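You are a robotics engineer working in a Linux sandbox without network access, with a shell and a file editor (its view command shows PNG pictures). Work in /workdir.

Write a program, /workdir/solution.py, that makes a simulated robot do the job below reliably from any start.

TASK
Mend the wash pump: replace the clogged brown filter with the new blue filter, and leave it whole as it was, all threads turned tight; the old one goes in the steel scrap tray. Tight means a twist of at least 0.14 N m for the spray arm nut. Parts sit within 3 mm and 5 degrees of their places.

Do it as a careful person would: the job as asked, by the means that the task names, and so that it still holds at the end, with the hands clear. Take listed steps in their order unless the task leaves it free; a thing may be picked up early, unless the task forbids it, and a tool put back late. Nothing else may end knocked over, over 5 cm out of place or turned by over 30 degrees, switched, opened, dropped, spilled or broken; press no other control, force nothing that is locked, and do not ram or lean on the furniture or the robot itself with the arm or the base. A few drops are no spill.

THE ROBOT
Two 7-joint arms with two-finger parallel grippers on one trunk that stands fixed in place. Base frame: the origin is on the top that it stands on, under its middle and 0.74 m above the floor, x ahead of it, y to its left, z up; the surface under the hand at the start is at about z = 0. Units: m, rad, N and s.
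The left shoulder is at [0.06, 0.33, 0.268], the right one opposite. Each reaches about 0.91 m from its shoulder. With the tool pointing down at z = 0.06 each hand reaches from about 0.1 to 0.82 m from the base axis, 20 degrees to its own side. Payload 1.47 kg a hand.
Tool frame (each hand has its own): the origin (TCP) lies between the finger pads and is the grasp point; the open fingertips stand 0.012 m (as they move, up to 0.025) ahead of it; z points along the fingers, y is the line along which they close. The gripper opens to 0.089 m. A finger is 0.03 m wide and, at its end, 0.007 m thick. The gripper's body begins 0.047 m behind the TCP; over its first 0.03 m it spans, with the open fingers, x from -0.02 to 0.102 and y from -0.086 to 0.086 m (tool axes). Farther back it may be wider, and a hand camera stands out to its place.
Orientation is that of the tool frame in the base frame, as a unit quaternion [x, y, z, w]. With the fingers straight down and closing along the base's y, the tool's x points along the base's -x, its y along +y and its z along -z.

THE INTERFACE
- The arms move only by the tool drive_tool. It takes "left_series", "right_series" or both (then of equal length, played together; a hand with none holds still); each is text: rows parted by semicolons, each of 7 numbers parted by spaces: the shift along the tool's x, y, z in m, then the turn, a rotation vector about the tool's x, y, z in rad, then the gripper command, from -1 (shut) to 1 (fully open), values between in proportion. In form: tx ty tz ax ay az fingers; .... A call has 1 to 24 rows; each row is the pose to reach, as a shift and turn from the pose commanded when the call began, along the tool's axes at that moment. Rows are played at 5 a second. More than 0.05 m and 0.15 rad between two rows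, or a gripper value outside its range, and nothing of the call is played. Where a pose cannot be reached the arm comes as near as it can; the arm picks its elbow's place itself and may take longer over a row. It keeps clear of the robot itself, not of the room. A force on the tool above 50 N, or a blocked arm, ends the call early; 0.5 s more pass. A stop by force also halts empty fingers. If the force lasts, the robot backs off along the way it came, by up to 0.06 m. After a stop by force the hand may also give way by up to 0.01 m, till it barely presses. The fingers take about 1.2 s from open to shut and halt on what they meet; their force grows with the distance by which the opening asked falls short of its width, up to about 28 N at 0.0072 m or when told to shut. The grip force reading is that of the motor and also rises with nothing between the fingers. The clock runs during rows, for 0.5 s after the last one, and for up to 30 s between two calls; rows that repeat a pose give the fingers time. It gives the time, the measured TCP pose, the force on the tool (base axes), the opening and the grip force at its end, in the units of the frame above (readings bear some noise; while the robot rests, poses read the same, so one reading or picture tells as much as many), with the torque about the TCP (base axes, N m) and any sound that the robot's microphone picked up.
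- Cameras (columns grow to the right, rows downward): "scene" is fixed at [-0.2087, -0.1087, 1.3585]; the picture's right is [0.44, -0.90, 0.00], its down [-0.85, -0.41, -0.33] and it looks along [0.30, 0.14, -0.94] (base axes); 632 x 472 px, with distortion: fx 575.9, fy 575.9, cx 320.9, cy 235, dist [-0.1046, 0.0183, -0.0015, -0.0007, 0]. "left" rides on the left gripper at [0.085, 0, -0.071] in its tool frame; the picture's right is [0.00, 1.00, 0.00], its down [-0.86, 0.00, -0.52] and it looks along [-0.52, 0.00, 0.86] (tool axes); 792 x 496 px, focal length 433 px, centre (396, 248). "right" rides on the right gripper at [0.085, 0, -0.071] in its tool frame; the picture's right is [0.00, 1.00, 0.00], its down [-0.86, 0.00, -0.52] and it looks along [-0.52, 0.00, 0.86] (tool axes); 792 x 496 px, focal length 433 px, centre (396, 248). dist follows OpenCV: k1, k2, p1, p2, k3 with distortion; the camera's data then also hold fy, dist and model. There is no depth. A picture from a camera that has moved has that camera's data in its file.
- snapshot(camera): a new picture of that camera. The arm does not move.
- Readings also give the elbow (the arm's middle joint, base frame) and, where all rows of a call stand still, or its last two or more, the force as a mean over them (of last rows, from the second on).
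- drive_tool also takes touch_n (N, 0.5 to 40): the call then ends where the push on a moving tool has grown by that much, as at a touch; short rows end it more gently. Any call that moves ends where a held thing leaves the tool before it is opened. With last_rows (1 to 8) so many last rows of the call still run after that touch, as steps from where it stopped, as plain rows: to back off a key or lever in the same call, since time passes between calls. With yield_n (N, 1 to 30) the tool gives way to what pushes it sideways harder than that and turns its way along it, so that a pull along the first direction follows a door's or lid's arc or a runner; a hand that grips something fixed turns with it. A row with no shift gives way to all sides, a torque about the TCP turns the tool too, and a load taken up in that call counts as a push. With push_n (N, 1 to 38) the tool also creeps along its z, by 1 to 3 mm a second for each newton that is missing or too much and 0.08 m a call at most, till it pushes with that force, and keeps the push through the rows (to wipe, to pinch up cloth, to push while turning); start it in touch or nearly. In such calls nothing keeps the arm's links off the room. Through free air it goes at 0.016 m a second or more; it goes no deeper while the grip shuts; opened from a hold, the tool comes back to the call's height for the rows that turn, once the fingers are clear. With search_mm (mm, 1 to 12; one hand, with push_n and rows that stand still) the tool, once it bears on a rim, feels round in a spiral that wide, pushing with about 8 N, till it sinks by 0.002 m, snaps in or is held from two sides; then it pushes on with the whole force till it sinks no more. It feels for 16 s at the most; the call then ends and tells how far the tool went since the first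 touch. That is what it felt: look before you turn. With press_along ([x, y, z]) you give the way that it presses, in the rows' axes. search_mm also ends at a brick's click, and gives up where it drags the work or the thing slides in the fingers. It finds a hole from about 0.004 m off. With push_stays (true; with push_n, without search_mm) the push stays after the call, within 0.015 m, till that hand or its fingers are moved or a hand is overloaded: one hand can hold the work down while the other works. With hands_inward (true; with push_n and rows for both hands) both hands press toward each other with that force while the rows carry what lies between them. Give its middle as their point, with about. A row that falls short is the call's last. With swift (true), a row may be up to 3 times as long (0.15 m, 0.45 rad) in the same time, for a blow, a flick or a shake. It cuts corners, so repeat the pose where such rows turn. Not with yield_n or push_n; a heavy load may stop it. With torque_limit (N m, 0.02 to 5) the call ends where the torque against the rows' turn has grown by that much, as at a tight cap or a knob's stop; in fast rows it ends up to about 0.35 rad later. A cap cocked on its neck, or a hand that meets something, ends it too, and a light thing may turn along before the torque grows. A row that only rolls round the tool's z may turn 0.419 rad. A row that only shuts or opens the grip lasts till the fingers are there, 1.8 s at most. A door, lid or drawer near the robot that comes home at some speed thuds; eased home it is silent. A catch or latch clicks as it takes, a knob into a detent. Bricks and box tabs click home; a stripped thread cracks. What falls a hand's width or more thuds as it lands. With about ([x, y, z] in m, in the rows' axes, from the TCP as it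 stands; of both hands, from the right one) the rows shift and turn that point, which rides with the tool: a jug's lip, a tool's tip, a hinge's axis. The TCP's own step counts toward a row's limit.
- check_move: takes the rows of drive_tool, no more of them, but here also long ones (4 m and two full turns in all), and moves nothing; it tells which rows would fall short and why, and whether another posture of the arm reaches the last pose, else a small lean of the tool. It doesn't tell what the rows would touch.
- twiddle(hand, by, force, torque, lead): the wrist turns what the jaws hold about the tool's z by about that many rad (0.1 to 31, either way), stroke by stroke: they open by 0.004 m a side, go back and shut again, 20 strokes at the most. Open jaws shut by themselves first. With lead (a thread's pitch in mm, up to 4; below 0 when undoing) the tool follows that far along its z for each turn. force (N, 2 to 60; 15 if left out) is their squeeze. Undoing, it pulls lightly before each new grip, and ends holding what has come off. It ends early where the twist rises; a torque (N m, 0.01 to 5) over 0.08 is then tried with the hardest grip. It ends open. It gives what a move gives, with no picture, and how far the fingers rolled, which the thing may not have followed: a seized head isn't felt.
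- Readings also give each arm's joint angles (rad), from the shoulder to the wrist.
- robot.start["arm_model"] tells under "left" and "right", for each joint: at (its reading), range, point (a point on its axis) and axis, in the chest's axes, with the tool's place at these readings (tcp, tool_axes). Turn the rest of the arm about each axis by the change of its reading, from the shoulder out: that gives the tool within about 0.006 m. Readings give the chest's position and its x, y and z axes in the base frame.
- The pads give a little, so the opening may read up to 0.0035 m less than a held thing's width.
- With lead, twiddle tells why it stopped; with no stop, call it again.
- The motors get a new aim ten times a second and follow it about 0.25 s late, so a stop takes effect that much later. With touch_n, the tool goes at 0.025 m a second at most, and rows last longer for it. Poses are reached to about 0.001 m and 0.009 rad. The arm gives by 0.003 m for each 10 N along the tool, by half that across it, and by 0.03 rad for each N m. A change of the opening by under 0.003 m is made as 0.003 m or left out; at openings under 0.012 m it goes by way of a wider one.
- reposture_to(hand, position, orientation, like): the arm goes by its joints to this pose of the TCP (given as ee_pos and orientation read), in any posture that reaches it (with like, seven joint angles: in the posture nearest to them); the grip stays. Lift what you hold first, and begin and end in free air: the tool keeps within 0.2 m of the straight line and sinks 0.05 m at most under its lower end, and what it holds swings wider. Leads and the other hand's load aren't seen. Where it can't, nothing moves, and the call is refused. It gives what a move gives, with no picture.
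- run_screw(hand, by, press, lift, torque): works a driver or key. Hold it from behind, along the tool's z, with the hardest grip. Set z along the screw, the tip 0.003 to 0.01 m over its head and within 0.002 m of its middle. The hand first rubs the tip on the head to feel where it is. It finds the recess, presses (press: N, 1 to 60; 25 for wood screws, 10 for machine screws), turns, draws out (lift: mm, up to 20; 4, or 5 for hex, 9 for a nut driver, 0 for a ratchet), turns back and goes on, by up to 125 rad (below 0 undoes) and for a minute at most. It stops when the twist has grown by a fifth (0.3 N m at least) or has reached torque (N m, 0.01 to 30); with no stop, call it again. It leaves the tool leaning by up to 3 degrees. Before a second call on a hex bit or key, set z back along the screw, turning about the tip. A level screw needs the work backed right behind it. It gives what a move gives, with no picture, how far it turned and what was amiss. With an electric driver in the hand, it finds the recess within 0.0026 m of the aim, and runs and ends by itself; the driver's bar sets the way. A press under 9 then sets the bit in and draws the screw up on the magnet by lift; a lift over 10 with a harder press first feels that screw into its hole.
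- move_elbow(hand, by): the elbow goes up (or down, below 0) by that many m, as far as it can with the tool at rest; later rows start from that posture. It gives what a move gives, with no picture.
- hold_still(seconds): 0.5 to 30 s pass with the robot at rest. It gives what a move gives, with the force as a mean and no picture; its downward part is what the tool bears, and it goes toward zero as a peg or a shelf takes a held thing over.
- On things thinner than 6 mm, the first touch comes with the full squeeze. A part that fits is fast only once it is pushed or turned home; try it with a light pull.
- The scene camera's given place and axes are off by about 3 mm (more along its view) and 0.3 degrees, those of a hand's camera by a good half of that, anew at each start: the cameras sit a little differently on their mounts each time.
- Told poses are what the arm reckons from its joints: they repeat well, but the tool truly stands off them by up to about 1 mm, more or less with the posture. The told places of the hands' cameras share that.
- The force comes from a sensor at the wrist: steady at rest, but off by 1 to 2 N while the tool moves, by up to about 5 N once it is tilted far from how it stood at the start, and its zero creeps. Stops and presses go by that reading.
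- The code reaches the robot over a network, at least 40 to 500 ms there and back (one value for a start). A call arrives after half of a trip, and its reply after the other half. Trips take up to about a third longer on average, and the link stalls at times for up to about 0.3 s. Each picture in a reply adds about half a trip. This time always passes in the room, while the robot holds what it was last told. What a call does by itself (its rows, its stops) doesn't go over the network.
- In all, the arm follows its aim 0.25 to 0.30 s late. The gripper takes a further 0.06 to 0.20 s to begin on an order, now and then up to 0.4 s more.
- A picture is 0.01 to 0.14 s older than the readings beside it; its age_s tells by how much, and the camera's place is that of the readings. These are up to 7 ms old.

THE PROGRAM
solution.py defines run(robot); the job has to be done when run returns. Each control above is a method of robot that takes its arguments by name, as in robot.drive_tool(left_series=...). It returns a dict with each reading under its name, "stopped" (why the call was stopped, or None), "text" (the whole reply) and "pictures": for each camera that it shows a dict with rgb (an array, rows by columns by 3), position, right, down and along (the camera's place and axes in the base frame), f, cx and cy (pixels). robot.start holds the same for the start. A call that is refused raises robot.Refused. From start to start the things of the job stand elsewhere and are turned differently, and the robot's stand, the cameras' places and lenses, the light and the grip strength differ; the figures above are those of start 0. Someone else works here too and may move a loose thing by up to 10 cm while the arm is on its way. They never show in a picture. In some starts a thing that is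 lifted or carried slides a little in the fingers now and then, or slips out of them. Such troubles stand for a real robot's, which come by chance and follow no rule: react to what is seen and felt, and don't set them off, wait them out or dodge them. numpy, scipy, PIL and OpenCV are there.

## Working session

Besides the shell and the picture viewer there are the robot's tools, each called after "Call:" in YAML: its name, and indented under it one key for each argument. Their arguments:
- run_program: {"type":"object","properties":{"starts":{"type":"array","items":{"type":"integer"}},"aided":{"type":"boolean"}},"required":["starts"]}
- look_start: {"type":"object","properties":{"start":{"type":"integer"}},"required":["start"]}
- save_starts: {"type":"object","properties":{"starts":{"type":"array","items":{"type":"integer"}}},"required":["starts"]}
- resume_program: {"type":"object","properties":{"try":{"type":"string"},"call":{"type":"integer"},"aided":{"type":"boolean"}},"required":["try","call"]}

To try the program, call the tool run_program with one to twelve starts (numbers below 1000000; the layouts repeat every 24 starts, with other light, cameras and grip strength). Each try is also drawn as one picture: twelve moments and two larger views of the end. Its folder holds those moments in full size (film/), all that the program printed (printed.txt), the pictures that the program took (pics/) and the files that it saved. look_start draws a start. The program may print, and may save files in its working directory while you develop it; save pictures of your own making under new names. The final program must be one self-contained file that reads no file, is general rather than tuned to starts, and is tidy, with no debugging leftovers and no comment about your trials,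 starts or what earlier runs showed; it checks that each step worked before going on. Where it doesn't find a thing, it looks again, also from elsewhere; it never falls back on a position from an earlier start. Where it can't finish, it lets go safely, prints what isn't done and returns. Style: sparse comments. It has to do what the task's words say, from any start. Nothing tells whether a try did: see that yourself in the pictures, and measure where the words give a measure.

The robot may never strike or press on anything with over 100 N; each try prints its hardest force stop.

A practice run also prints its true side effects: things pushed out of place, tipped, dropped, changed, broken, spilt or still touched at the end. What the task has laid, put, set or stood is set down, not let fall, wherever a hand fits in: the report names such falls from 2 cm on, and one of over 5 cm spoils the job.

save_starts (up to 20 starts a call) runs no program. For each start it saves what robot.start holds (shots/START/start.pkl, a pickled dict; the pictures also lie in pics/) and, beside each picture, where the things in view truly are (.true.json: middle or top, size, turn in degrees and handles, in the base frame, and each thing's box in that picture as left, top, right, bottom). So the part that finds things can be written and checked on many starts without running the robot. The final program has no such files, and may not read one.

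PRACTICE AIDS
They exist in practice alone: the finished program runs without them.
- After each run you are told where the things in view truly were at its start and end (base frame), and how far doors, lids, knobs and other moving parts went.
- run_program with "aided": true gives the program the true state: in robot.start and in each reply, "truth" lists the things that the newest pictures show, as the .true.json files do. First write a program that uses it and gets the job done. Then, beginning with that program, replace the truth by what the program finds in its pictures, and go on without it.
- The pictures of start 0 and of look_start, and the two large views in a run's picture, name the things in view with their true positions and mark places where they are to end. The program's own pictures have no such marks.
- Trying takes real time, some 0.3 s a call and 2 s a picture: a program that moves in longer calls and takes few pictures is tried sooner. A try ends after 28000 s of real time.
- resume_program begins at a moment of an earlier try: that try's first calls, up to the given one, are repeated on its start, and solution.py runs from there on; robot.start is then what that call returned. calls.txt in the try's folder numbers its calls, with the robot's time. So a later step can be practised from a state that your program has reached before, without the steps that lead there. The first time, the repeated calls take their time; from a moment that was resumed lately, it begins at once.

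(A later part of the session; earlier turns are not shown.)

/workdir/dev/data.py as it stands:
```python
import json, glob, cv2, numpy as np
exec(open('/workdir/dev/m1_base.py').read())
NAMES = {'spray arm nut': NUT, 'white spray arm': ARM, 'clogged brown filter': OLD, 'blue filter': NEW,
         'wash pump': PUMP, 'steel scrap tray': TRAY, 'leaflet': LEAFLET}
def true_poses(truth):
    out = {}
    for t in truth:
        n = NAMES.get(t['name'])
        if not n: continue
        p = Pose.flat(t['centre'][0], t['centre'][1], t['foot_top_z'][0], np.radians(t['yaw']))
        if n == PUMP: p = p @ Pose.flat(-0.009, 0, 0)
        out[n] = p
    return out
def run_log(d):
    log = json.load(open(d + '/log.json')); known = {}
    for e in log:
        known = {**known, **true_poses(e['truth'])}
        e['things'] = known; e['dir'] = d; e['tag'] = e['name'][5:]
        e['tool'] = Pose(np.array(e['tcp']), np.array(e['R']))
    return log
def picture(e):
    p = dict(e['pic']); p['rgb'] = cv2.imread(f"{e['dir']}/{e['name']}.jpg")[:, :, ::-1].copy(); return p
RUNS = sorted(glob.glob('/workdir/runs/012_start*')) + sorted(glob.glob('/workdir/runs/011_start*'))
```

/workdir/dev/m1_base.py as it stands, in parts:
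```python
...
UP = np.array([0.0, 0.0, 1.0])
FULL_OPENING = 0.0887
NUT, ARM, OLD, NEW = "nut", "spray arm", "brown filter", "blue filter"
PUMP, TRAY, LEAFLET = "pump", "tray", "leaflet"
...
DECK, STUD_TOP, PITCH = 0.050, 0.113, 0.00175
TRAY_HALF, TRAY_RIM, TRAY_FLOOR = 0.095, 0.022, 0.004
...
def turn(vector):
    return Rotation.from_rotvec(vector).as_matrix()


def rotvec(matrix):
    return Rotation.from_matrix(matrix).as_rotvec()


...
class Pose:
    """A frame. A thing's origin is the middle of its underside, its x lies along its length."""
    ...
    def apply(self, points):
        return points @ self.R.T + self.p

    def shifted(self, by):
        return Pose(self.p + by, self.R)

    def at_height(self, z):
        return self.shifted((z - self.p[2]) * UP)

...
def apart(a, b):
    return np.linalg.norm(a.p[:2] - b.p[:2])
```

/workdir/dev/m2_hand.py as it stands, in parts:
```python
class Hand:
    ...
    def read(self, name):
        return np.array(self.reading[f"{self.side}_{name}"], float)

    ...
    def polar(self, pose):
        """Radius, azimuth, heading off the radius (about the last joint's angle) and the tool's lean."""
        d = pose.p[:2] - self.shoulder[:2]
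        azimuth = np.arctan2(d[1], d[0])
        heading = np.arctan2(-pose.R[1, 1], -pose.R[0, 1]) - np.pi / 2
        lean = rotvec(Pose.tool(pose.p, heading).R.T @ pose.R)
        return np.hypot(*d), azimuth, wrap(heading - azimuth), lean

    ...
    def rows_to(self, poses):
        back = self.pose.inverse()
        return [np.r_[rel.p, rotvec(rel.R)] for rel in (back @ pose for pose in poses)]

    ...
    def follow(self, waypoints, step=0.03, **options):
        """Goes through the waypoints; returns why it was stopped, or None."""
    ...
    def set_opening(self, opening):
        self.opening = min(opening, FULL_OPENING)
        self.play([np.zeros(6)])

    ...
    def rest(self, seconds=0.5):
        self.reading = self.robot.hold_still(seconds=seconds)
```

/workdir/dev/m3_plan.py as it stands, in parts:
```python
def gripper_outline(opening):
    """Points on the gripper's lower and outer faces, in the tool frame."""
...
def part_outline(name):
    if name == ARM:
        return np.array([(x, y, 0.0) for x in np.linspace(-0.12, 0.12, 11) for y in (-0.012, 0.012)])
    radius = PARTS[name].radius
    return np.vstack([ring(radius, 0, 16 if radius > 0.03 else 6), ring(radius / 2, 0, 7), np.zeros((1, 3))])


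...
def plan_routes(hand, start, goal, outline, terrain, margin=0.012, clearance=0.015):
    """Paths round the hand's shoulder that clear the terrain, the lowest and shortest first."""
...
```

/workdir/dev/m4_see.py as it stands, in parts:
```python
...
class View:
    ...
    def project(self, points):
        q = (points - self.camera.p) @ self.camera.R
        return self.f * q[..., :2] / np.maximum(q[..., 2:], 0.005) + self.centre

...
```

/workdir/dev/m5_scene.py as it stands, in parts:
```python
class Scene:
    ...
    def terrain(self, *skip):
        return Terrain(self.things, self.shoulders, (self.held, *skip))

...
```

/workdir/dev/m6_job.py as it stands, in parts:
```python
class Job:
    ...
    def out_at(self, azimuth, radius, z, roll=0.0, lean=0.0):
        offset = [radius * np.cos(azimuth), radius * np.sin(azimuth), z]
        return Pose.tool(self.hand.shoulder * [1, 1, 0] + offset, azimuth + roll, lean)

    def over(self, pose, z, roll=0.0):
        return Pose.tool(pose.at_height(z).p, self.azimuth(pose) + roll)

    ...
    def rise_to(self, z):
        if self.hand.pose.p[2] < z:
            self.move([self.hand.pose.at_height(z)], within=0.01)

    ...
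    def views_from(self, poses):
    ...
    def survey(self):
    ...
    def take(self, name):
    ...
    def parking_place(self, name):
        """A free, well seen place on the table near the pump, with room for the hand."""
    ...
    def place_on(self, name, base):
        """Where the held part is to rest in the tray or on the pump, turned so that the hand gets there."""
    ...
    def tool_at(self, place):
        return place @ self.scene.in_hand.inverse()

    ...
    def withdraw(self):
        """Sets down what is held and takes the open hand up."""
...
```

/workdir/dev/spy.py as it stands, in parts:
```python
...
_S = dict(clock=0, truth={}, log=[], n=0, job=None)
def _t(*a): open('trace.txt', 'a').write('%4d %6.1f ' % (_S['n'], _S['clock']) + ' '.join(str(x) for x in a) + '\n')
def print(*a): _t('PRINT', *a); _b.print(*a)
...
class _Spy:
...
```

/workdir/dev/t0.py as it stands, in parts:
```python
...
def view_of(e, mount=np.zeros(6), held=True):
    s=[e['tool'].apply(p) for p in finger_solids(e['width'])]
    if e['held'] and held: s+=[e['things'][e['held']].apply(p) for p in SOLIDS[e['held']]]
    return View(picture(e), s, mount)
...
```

```bash
cd /workdir/dev && cat > drop1.py <<'P'


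# ---- development: deliberate drops, to collect pictures of landings ----
_rng = np.random.default_rng()
def _drop(job, goal, lo=0.015, hi=0.15):
    hand, scene = job.hand, job.scene
    outline = np.vstack([gripper_outline(hand.width), scene.in_hand.apply(part_outline(scene.held))])
    route = plan_routes(hand, hand.pose, goal, outline, scene.terrain())[0]
    d = _rng.uniform(lo, hi)
    k = int(np.argmin([abs(apart(p, job.things[PUMP]) - d) for p in route]))
    k = max(k, 1)
    if k > 4: hand.follow(route[:k - 3]); route = route[k - 3:]; k = 3
    poses, last = [], hand.pose
    for w in route[:k + 2]:
        shift, spin = w.p - last.p, rotvec(last.R.T @ w.R)
        n = int(max(1, np.ceil(max(np.linalg.norm(shift) / 0.03, np.linalg.norm(spin) / 0.13))))
        poses += [Pose(last.p + shift * i / n, last.R @ turn(spin * i / n)) for i in range(1, n + 1)]; last = w
    rows = hand.rows_to(poses[:24])
    f = 2 * (hand.width + 0.012) / FULL_OPENING - 1
    text = ";".join(" ".join(f"{v:.5f}" for v in (*row, f if i >= len(rows) - 3 else -1)) for i, row in enumerate(rows))
    hand.reading = job.robot.drive_tool(left_series=text)
    hand.rest(1.0)
    name = scene.held
    job.things[name] = hand.pose @ scene.in_hand; scene.held = None
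    hand.set_opening(0.0887)
    return name
def run(robot):
    np.set_printoptions(suppress=True, precision=4)
    job = Job(_Spy(robot)); job.survey()
    for name in (NUT, ARM, OLD, NEW):
        try:
            job.take(name)
            if name in (NUT, ARM): goal = job.tool_at(job.parking_place(name)).shifted(0.025 * UP)
            elif name == OLD: goal = job.tool_at(job.place_on(name, TRAY).at_height(TRAY_RIM + 0.02))
            else: goal = job.tool_at(job.place_on(name, PUMP).at_height(STUD_TOP + 0.014))
            _drop(job, goal, *((0.03, 0.25) if name == OLD else (0.03, 0.15)))
            last = job.things[name]
            radius, azimuth, *_ = job.hand.polar(last)
            job.rise_to(0.22)
            _t('DROPPED', name, len(_S['log']))
            job.views_from([job.out_at(azimuth, np.clip(radius + 0.04, 0.26, 0.55), 0.33, roll) for roll in (-0.7, 0.7)])
            q, tilt = _S['truth'][name]
            job.views_from([job.over(q, 0.2, roll) for roll in (1.6, 0, -1.6)])
            _b.print(name, q.p.round(3), 'tilt', tilt)
            job.things[name] = q.shifted(0.03 * UP * (tilt > 5))
        except Trouble as t:
            _b.print(name, t)
            if job.scene.held: job.withdraw()
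P
cat > build.sh <<'P'
cd /workdir/dev
python - "$@" <<'Q'
import sys
parts=[open(f).read().strip('\n') for f in ('m1_base.py','m2_hand.py','m3_plan.py','m4_see.py','m5_scene.py','m6_job.py')]
s='\n\n\n'.join(parts)+'\n'
if sys.argv[1]=='dev': s+=open('spy.py').read()
for extra in sys.argv[2:]: s+=open(extra).read()
open('/workdir/solution.py','w').write(s)
compile(s,'solution.py','exec')
Q
wc -l /workdir/solution.py
P
mkdir -p keep && bash build.sh final && cp ../solution.py keep/v1_final.py && bash build.sh dev drop1.py
```

```text
1197 /workdir/solution.py
1303 /workdir/solution.py
```

Call:
run_program:
  starts: [48,49,50,51,52,53,54,55,56,57]
  aided: true

```text
start 48: the program ran to its end; ended at 294 s after 202 calls; force stops 0; side effects: none; picture: runs/016_start48/film.png
truly, at the start (base frame, m): blue filter middle [0.314, 0.475, 0.015], turned 3.0 degrees; white spray arm middle [0.17, 0.15, 0.087], turned -90.0 degrees; spray arm nut middle [0.17, 0.15, 0.11], turned -90.0 degrees; clogged brown filter middle [0.17, 0.15, 0.061], turned -90.0 degrees; pump scrap top [0.2, -0.16, 0.004], turned -90.0 degrees; leaflet middle [0.488, 0.162, 0.133], turned -91.0 degrees; wash pump middle [0.17, 0.141, 0.057], turned -90.0 degrees; steel scrap tray middle [0.2, -0.16, 0.011], turned -90.0 degrees
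truly, at the end (base frame, m): white spray arm middle [0.316, 0.191, 0.011], turned -81.0 degrees; spray arm nut middle [0.244, 0.061, 0.062], turned -48.0 degrees; clogged brown filter middle [0.199, -0.072, 0.036], turned -87.0 degrees; pump scrap top [0.2, -0.16, 0.004], turned -90.0 degrees; steel scrap tray middle [0.2, -0.16, 0.011], turned -90.0 degrees; wash pump middle [0.17, 0.141, 0.057], turned -90.0 degrees; leaflet middle [0.488, 0.162, 0.133], turned -91.0 degrees
nut [0.244 0.061 0.052] tilt 0
spray arm [0.24  0.184 0.052] tilt 180
brown filter [ 0.199 -0.072  0.003] tilt 16
blue filter there is no clear way for the hand

start 49: the program ran to its end; ended at 295 s after 210 calls; force stops 0; side effects: pump filter old was dropped, not set down; picture: runs/016_start49/film.png
truly, at the start (base frame, m): blue filter middle [0.143, 0.475, 0.015], turned 95.0 degrees; white spray arm middle [0.17, 0.15, 0.087], turned -90.0 degrees; spray arm nut middle [0.17, 0.15, 0.11], turned -90.0 degrees; clogged brown filter middle [0.17, 0.15, 0.061], turned -90.0 degrees; pump scrap top [0.2, -0.16, 0.004], turned -90.0 degrees; leaflet middle [0.475, 0.137, 0.133], turned -90.0 degrees; wash pump middle [0.17, 0.141, 0.057], turned -90.0 degrees; steel scrap tray middle [0.2, -0.16, 0.011], turned -90.0 degrees
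truly, at the end (base frame, m): blue filter middle [0.143, 0.475, 0.015], turned 95.0 degrees; white spray arm middle [0.244, 0.197, 0.063], turned -44.0 degrees; spray arm nut middle [0.21, 0.071, 0.062], turned -35.0 degrees; clogged brown filter middle [0.209, -0.054, 0.034], turned -102.0 degrees; pump scrap top [0.2, -0.16, 0.004], turned -90.0 degrees; steel scrap tray middle [0.2, -0.16, 0.011], turned -90.0 degrees; wash pump middle [0.17, 0.142, 0.057], turned -90.0 degrees; leaflet middle [0.475, 0.137, 0.133], turned -90.0 degrees
nut [0.21  0.071 0.052] tilt 0
spray arm [0.244 0.197 0.052] tilt 180
brown filter [ 0.209 -0.054 -0.004] tilt 18
blue filter there is no clear way for the hand

start 50: the program ran to its end; ended at 325 s after 207 calls; force stops 0; side effects: none; picture: runs/016_start50/film.png
truly, at the start (base frame, m): blue filter middle [0.323, 0.421, 0.015], turned 3.0 degrees; white spray arm middle [0.17, 0.15, 0.087], turned -90.0 degrees; spray arm nut middle [0.17, 0.15, 0.11], turned -90.0 degrees; clogged brown filter middle [0.17, 0.15, 0.061], turned -90.0 degrees; pump scrap top [0.2, -0.16, 0.004], turned -90.0 degrees; leaflet middle [0.497, 0.098, 0.133], turned -100.0 degrees; wash pump middle [0.17, 0.141, 0.057], turned -90.0 degrees; steel scrap tray middle [0.2, -0.16, 0.011], turned -90.0 degrees
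truly, at the end (base frame, m): blue filter middle [0.323, 0.421, 0.015], turned 3.0 degrees; white spray arm middle [0.288, 0.156, 0.011], turned -89.0 degrees; spray arm nut middle [0.246, 0.113, 0.062], turned -178.0 degrees; clogged brown filter middle [0.201, -0.076, 0.035], turned -106.0 degrees; pump scrap top [0.2, -0.16, 0.004], turned -90.0 degrees; steel scrap tray middle [0.2, -0.16, 0.011], turned -90.0 degrees; wash pump middle [0.17, 0.141, 0.057], turned -90.0 degrees; leaflet middle [0.497, 0.098, 0.133], turned -100.0 degrees
nut [0.239 0.116 0.052] tilt 180
spray arm [0.288 0.156 0.   ] tilt 0
brown filter [ 0.201 -0.076  0.   ] tilt 15
blue filter there is no clear way for the hand

start 51: the program ran to its end; ended at 409 s after 264 calls; force stops 0; side effects: none; picture: runs/016_start51/film.png
truly, at the start (base frame, m): blue filter middle [0.218, 0.409, 0.015], turned 82.0 degrees; white spray arm middle [0.17, 0.15, 0.087], turned -90.0 degrees; spray arm nut middle [0.17, 0.15, 0.11], turned -90.0 degrees; clogged brown filter middle [0.17, 0.15, 0.061], turned -90.0 degrees; leaflet middle [0.464, 0.213, 0.133], turned -86.0 degrees; wash pump middle [0.17, 0.141, 0.057], turned -90.0 degrees; steel scrap tray middle [0.2, -0.16, 0.011], turned -90.0 degrees
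truly, at the end (base frame, m): blue filter middle [0.224, 0.214, 0.08], turned 20.0 degrees; white spray arm middle [0.194, 0.089, 0.063], turned -104.0 degrees; clogged brown filter middle [0.17, 0.15, 0.061], turned -90.0 degrees; wash pump middle [0.17, 0.141, 0.057], turned -90.0 degrees; leaflet middle [0.464, 0.213, 0.133], turned -86.0 degrees; steel scrap tray middle [0.2, -0.16, 0.011], turned -90.0 degrees
nut [0.23  0.065 0.052] tilt 0
spray arm [0.197 0.089 0.052] tilt 0
found again brown filter [0.1687 0.1499 0.046 ] err [-1.3 -0.1  0. ] yaw -0.0 tilt 0.0/0
found again brown filter [0.1688 0.1498 0.046 ] err [-1.2 -0.2  0. ] yaw -0.0 tilt 0.0/0
found again brown filter [0.1688 0.1502 0.046 ] err [-1.2  0.2  0. ] yaw -0.0 tilt 0.0/0
found again brown filter [0.1686 0.1499 0.046 ] err [-1.4 -0.1  0. ] yaw -0.0 tilt 0.0/0
brown filter the brown filter can't be got at
blue filter [0.224 0.214 0.04 ] tilt 16

start 52: the program ran to its end; ended at 332 s after 245 calls; force stops 0; side effects: none; picture: runs/016_start52/film.png
truly, at the start (base frame, m): white spray arm middle [0.17, 0.15, 0.087], turned -90.0 degrees; spray arm nut middle [0.17, 0.15, 0.11], turned -90.0 degrees; clogged brown filter middle [0.17, 0.15, 0.061], turned -90.0 degrees; pump scrap top [0.2, -0.16, 0.004], turned -90.0 degrees; leaflet middle [0.475, 0.251, 0.133], turned -73.0 degrees; wash pump middle [0.17, 0.141, 0.057], turned -90.0 degrees; steel scrap tray middle [0.2, -0.16, 0.011], turned -90.0 degrees
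truly, at the end (base frame, m): blue filter middle [0.153, 0.542, 0.015], turned 113.0 degrees; white spray arm middle [0.201, 0.123, 0.062], turned -108.0 degrees; spray arm nut middle [0.241, 0.088, 0.062], turned -6.0 degrees; clogged brown filter middle [0.17, 0.15, 0.061], turned -90.0 degrees; pump scrap top [0.2, -0.16, 0.004], turned -90.0 degrees; wash pump middle [0.17, 0.141, 0.057], turned -90.0 degrees; steel scrap tray middle [0.2, -0.16, 0.011], turned -90.0 degrees; leaflet middle [0.475, 0.251, 0.133], turned -73.0 degrees
nut [0.24  0.088 0.052] tilt 0
spray arm [0.201 0.123 0.05 ] tilt 2
found again brown filter [0.1695 0.1502 0.046 ] err [-0.5  0.2  0. ] yaw -0.0 tilt 0.0/0
found again brown filter [0.1696 0.1501 0.046 ] err [-0.4  0.1  0. ] yaw -0.0 tilt 0.0/0
found again brown filter [0.1698 0.1502 0.046 ] err [-0.2  0.2  0. ] yaw -0.0 tilt 0.0/0
found again brown filter [0.1697 0.1501 0.046 ] err [-0.3  0.1  0. ] yaw -0.0 tilt 0.0/0
brown filter the brown filter can't be got at
blue filter the blue filter slipped out of the fingers

start 53: the program ran to its end; ended at 341 s after 205 calls; force stops 0; side effects: none; picture: runs/016_start53/film.png
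truly, at the start (base frame, m): blue filter middle [0.226, 0.411, 0.015], turned -23.0 degrees; white spray arm middle [0.17, 0.15, 0.087], turned -90.0 degrees; spray arm nut middle [0.17, 0.15, 0.11], turned -90.0 degrees; clogged brown filter middle [0.17, 0.15, 0.061], turned -90.0 degrees; pump scrap top [0.2, -0.16, 0.004], turned -90.0 degrees; leaflet middle [0.517, 0.105, 0.133], turned -85.0 degrees
truly, at the end (base frame, m): blue filter middle [0.226, 0.411, 0.015], turned -23.0 degrees; white spray arm middle [0.239, 0.083, 0.063], turned -123.0 degrees; spray arm nut middle [0.371, 0.003, 0.01], turned -64.0 degrees; clogged brown filter middle [0.205, -0.083, 0.034], turned -94.0 degrees; pump scrap top [0.2, -0.16, 0.004], turned -90.0 degrees; steel scrap tray middle [0.2, -0.16, 0.011], turned -90.0 degrees; wash pump middle [0.17, 0.141, 0.057], turned -90.0 degrees; leaflet middle [0.517, 0.105, 0.133], turned -85.0 degrees
nut [0.247 0.061 0.052] tilt 0
spray arm [0.214 0.099 0.052] tilt 0
brown filter [ 0.205 -0.083  0.003] tilt 14
blue filter there is no clear way for the hand

start 54: the program ran to its end; ended at 371 s after 228 calls; force stops 0; side effects: none; picture: runs/016_start54/film.png
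truly, at the start (base frame, m): blue filter middle [0.231, 0.382, 0.015], turned -83.0 degrees; white spray arm middle [0.17, 0.15, 0.087], turned -90.0 degrees; spray arm nut middle [0.17, 0.15, 0.11], turned -90.0 degrees; clogged brown filter middle [0.17, 0.15, 0.061], turned -90.0 degrees; leaflet middle [0.475, 0.121, 0.133], turned -102.0 degrees; wash pump middle [0.17, 0.141, 0.057], turned -90.0 degrees; steel scrap tray middle [0.2, -0.16, 0.011], turned -90.0 degrees
truly, at the end (base frame, m): blue filter middle [0.333, 0.199, 0.033], turned 1.0 degrees; white spray arm middle [0.279, 0.243, 0.012], turned -54.0 degrees; spray arm nut middle [0.332, 0.126, 0.01], turned 103.0 degrees; clogged brown filter middle [0.225, -0.011, 0.048], turned -99.0 degrees; leaflet middle [0.475, 0.121, 0.133], turned -102.0 degrees; wash pump middle [0.17, 0.141, 0.057], turned -90.0 degrees; steel scrap tray middle [0.2, -0.16, 0.011], turned -90.0 degrees
nut [0.333 0.127 0.   ] tilt 0
spray arm [ 0.3    0.281 -0.003] tilt 179
brown filter [ 0.225 -0.011 -0.014] tilt 33
blue filter [ 0.333  0.199 -0.005] tilt 17

start 55: the program ran to its end; ended at 350 s after 263 calls; force stops 0; side effects: none; picture: runs/016_start55/film.png
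truly, at the start (base frame, m): blue filter middle [0.279, 0.452, 0.015], turned 147.0 degrees; white spray arm middle [0.17, 0.15, 0.087], turned -90.0 degrees; spray arm nut middle [0.17, 0.15, 0.11], turned -90.0 degrees; clogged brown filter middle [0.17, 0.15, 0.061], turned -90.0 degrees; pump scrap top [0.2, -0.16, 0.004], turned -90.0 degrees; leaflet middle [0.512, 0.044, 0.133], turned -101.0 degrees; wash pump middle [0.17, 0.141, 0.057], turned -90.0 degrees
truly, at the end (base frame, m): blue filter middle [0.317, 0.264, 0.015], turned 98.0 degrees; white spray arm middle [0.205, 0.118, 0.063], turned -87.0 degrees; spray arm nut middle [0.365, 0.172, 0.01], turned 171.0 degrees; clogged brown filter middle [0.169, 0.15, 0.061], turned -90.0 degrees; pump scrap top [0.2, -0.16, 0.004], turned -90.0 degrees; wash pump middle [0.17, 0.142, 0.057], turned -90.0 degrees; leaflet middle [0.512, 0.044, 0.133], turned -101.0 degrees; steel scrap tray middle [0.2, -0.16, 0.011], turned -90.0 degrees
nut [0.234 0.167 0.052] tilt 0
spray arm [0.203 0.118 0.05 ] tilt 1
found again brown filter [0.1673 0.1514 0.046 ] err [-1.7  1.4  0. ] yaw -0.0 tilt 0.0/0
found again brown filter [0.1675 0.1513 0.046 ] err [-1.5  1.3  0. ] yaw -0.0 tilt 0.0/0
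found again brown filter [0.1673 0.1512 0.046 ] err [-1.7  1.2  0. ] yaw -0.0 tilt 0.0/0
found again brown filter [0.1673 0.1514 0.046 ] err [-1.7  1.4  0. ] yaw -0.0 tilt 0.0/0
brown filter the brown filter can't be got at
blue filter [0.317 0.264 0.   ] tilt 0

start 56: the program ran to its end; ended at 352 s after 202 calls; force stops 0; side effects: none; picture: runs/016_start56/film.png
truly, at the start (base frame, m): blue filter middle [0.213, 0.396, 0.015], turned 138.0 degrees; white spray arm middle [0.17, 0.15, 0.087], turned -90.0 degrees; spray arm nut middle [0.17, 0.15, 0.11], turned -90.0 degrees; clogged brown filter middle [0.17, 0.15, 0.061], turned -90.0 degrees; leaflet middle [0.474, 0.016, 0.133], turned -84.0 degrees; wash pump middle [0.17, 0.141, 0.057], turned -90.0 degrees; steel scrap tray middle [0.2, -0.16, 0.011], turned -90.0 degrees
truly, at the end (base frame, m): blue filter middle [0.213, 0.396, 0.015], turned 138.0 degrees; white spray arm middle [0.27, 0.318, 0.012], turned -21.0 degrees; spray arm nut middle [0.275, 0.179, 0.019], turned 84.0 degrees; clogged brown filter middle [0.206, -0.054, 0.034], turned -102.0 degrees; pump scrap top [0.2, -0.16, 0.004], turned -90.0 degrees; steel scrap tray middle [0.2, -0.16, 0.011], turned -90.0 degrees; wash pump middle [0.17, 0.142, 0.057], turned -90.0 degrees; leaflet middle [0.474, 0.016, 0.133], turned -84.0 degrees
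nut [0.232 0.171 0.052] tilt 0
spray arm [ 0.27   0.318 -0.004] tilt 178
brown filter [ 0.206 -0.054 -0.004] tilt 18
blue filter there is no clear way for the hand

start 57: the program ran to its end; ended at 289 s after 199 calls; force stops 0; side effects: none; picture: runs/016_start57/film.png
truly, at the start (base frame, m): blue filter middle [0.178, 0.498, 0.015], turned -57.0 degrees; white spray arm middle [0.17, 0.15, 0.087], turned -90.0 degrees; spray arm nut middle [0.17, 0.15, 0.11], turned -90.0 degrees; clogged brown filter middle [0.17, 0.15, 0.061], turned -90.0 degrees; pump scrap top [0.2, -0.16, 0.004], turned -90.0 degrees; leaflet middle [0.47, 0.153, 0.133], turned -80.0 degrees; wash pump middle [0.17, 0.141, 0.057], turned -90.0 degrees; steel scrap tray middle [0.2, -0.16, 0.011], turned -90.0 degrees
truly, at the end (base frame, m): blue filter middle [0.178, 0.498, 0.015], turned -57.0 degrees; white spray arm middle [0.306, 0.054, 0.011], turned -103.0 degrees; spray arm nut middle [0.247, 0.162, 0.07], turned -106.0 degrees; clogged brown filter middle [0.167, 0.118, 0.105], turned -100.0 degrees; pump scrap top [0.2, -0.16, 0.004], turned -90.0 degrees; wash pump middle [0.17, 0.142, 0.057], turned -90.0 degrees; leaflet middle [0.47, 0.153, 0.133], turned -80.0 degrees; steel scrap tray middle [0.2, -0.16, 0.011], turned -90.0 degrees
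nut [0.231 0.159 0.046] tilt 88
spray arm [0.217 0.125 0.04 ] tilt 88
brown filter [0.167 0.118 0.042] tilt 50
blue filter there is no clear way for the hand
```

```bash
cd /workdir/runs && for s in 48 49 50 53; do tail -8 016_start$s/trace.txt | cut -c1-250; tail -2 016_start$s/calls2.txt | cut -c1-200; done; cat > /workdir/dev/drops.py <<'P'
import glob,json
def drops(pattern='016_start*'):
    out=[]
    for d in sorted(glob.glob('/workdir/runs/'+pattern)):
        L=run_log(d)
        for l in open(d+'/trace.txt'):
            if 'DROPPED' in l:
                w=l.split('DROPPED ')[1].strip().rsplit(' ',1); i=int(w[1])
                es=[e for e in L[i:i+5] if e['tag']=='views_from']
                if len(es)>=2: out.append((d,w[0],es))
    return out
P
cd /workdir/dev; python - <<'P'
exec(open('t0.py').read()); exec(open('drops.py').read())
D=drops()
for name in (NUT,ARM,OLD,NEW):
    tiles=[]
    for d,n,es in D:
        if n!=name: continue
        for e in (es[0],es[min(3,len(es)-1)]):
            v=view_of(e); u=v.project(es[-1]['things'][n].p+0.01*UP); im=picture(e)['rgb'][:,:,::-1]
            r={NUT:60}.get(n,170)
            t=cv2.getRectSubPix(np.ascontiguousarray(im),(2*r,2*r),tuple(map(float,u))); t=cv2.resize(t,(300,300),interpolation=cv2.INTER_CUBIC)
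            cv2.putText(t,d[-2:],(3,18),0,.6,(0,0,255),2); tiles.append(t)
    while len(tiles)%6: tiles.append(np.zeros_like(tiles[0]))
    cv2.imwrite(f'/tmp/{name[:3]}.png',np.vstack([np.hstack(tiles[i:i+6]) for i in range(0,len(tiles),6)]))
P
```

```text
 191  283.9 look d041_views_from
 194  288.4 look d042_views_from
 197  292.9 look d043_views_from
 198  292.9 check_move left hand would fall short: row 12 (row 12: joint 2, 7 at its end (1 is at the shoulder); short by 0.011 m and 2.094 rad; another posture of the arm reaches the last pose)
 199  292.9 check_move left hand would fall short: row 12 (row 12: joint 2, 7 at its end (1 is at the shoulder); short by 0.015 m and 2.094 rad; another posture of the arm reaches the last pose)
 200  292.9 check_move left hand would fall short: row 11, 12 (row 11: joint 2, 7 at its end (1 is at the shoulder); short by 0.026 m and 2.042 rad; another posture of the arm reaches the last pose)
 201  292.9 check_move left hand would fall short: row 11, 12 (row 11: joint 2, 7 at its end (1 is at the shoulder); short by 0.019 m and 2.182 rad; another posture of the arm reaches the last pose)
 202  292.9 check_move left hand would fall short: row 11, 12 (row 11: joint 2, 7 at its end (1 is at the shoulder); short by 0.016 m and 2.164 rad; another posture of the arm reaches the last pose)
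193 drive_tool views_from>travel t=288.4 [0.1995, -0.0725, 0.2002] q=[0.489, -0.15, 0.726, 2.246, 0.112, 1.012, -0.086] F=[-0.1, -0.1, -0.7] T=[0.02, -0.01, -0.01] w=0.0889  []
196 drive_tool views_from>travel t=292.9 [0.1987, -0.0722, 0.2003] q=[0.634, -0.138, 0.588, 2.25, 0.087, 1.009, -1.665] F=[0.1, -0.2, -0.7] T=[0.03, 0.01, 0.0] w=0.0889  []
 199  284.8 look d041_views_from
 202  289.2 look d042_views_from
 205  293.6 look d043_views_from
 206  293.6 check_move left hand would fall short: row 10, 11, 12 (row 10: joint 2, 7 at its end (1 is at the shoulder); short by 0.02 m and 2.321 rad; another posture of the arm reaches the last pose)
 207  293.6 check_move left hand would fall short: row 11, 12 (row 11: joint 2, 7 at its end (1 is at the shoulder); short by 0.019 m and 2.286 rad; another posture of the arm reaches the last pose)
 208  293.6 check_move left hand would fall short: row 10, 11, 12 (row 10: joint 2, 7 at its end (1 is at the shoulder); short by 0.022 m and 2.112 rad; another posture of the arm reaches the last pose)
 209  293.6 check_move left hand would fall short: row 10, 11, 12 (row 10: joint 2, 7 at its end (1 is at the shoulder); short by 0.018 m and 2.339 rad; another posture of the arm reaches the last pose)
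 210  293.6 check_move left hand would fall short: row 10, 11, 12 (row 10: joint 2, 7 at its end (1 is at the shoulder); short by 0.02 m and 2.112 rad; another posture of the arm reaches the last pose)
201 drive_tool views_from>travel t=289.2 [0.2086, -0.0539, 0.1994] q=[1.501, -0.169, -0.288, 2.304, -0.056, 0.997, 0.044] F=[-0.1, 0.5, 0.2] T=[-0.06, -0.02, 0.0] w=0.0888  []
204 drive_tool views_from>travel t=293.6 [0.209, -0.0538, 0.1999] q=[1.644, -0.171, -0.426, 2.293, -0.087, 1.011, -1.527] F=[0.0, 0.5, 0.3] T=[-0.07, 0.0, 0.0] w=0.0888  []
 196  312.7 look d041_views_from
 199  317.6 look d042_views_from
 202  322.5 look d043_views_from
 203  322.5 check_move left hand would fall short: row 12 (row 12: joint 2, 7 at its end (1 is at the shoulder); short by 0.004 m and 2.129 rad; another posture of the arm reaches the last pose)
 204  322.5 check_move left hand would fall short: row 12 (row 12: joint 2, 7 at its end (1 is at the shoulder); short by 0.018 m and 2.077 rad; another posture of the arm reaches the last pose)
 205  322.5 check_move left hand would fall short: row 12 (row 12: joint 2, 7 at its end (1 is at the shoulder); short by 0.008 m and 2.112 rad; another posture of the arm reaches the last pose)
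 206  322.5 check_move left hand would fall short: row 12 (row 12: joint 2, 7 at its end (1 is at the shoulder); short by 0.004 m and 2.129 rad; another posture of the arm reaches the last pose)
 207  322.5 check_move left hand would fall short: row 12 (row 12: joint 2, 7 at its end (1 is at the shoulder); short by 0.017 m and 2.077 rad; another posture of the arm reaches the last pose)
198 drive_tool views_from>travel t=317.6 [0.2011, -0.076, 0.1996] q=[1.262, -0.101, -0.024, 2.239, -0.002, 1.0, 0.007] F=[0.3, 0.0, -0.1] T=[0.01, 0.06, -0.01] w=0.0888  []
201 drive_tool views_from>travel t=322.5 [0.201, -0.0764, 0.2007] q=[1.292, -0.101, -0.052, 2.236, -0.009, 1.004, -1.592] F=[0.2, -0.1, -0.2] T=[0.02, 0.04, 0.0] w=0.0888  []
 194  327.9 look d041_views_from
 197  333.0 look d042_views_from
 200  338.2 look d043_views_from
 201  338.2 check_move left hand would fall short: row 12 (row 12: joint 2, 7 at its end (1 is at the shoulder); short by 0.011 m and 2.147 rad; another posture of the arm reaches the last pose)
 202  338.2 check_move left hand would fall short: row 12 (row 12: joint 2, 7 at its end (1 is at the shoulder); short by 0.019 m and 2.094 rad; another posture of the arm reaches the last pose)
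 203  338.2 check_move left hand would fall short: row 12 (row 12: joint 2, 7 at its end (1 is at the shoulder); short by 0.007 m and 2.164 rad; another posture of the arm reaches the last pose)
 204  338.2 check_move left hand would fall short: row 12 (row 12: joint 2, 7 at its end (1 is at the shoulder); short by 0.009 m and 2.164 rad; another posture of the arm reaches the last pose)
 205  338.2 check_move left hand would fall short: row 12 (row 12: joint 2, 7 at its end (1 is at the shoulder); short by 0.012 m and 2.147 rad; another posture of the arm reaches the last pose)
196 drive_tool views_from>travel t=333.0 [0.2047, -0.0825, 0.2] q=[1.436, -0.079, -0.195, 2.211, -0.024, 1.005, 0.023] F=[-0.3, 0.0, -0.4] T=[-0.01, -0.06, 0.02] w=0.0888  []
199 drive_tool views_from>travel t=338.2 [0.2048, -0.0837, 0.1996] q=[1.438, -0.077, -0.201, 2.211, -0.016, 1.0, -1.59] F=[-0.2, 0.2, -0.7] T=[-0.04, -0.04, 0.02] w=0.0888  []
```

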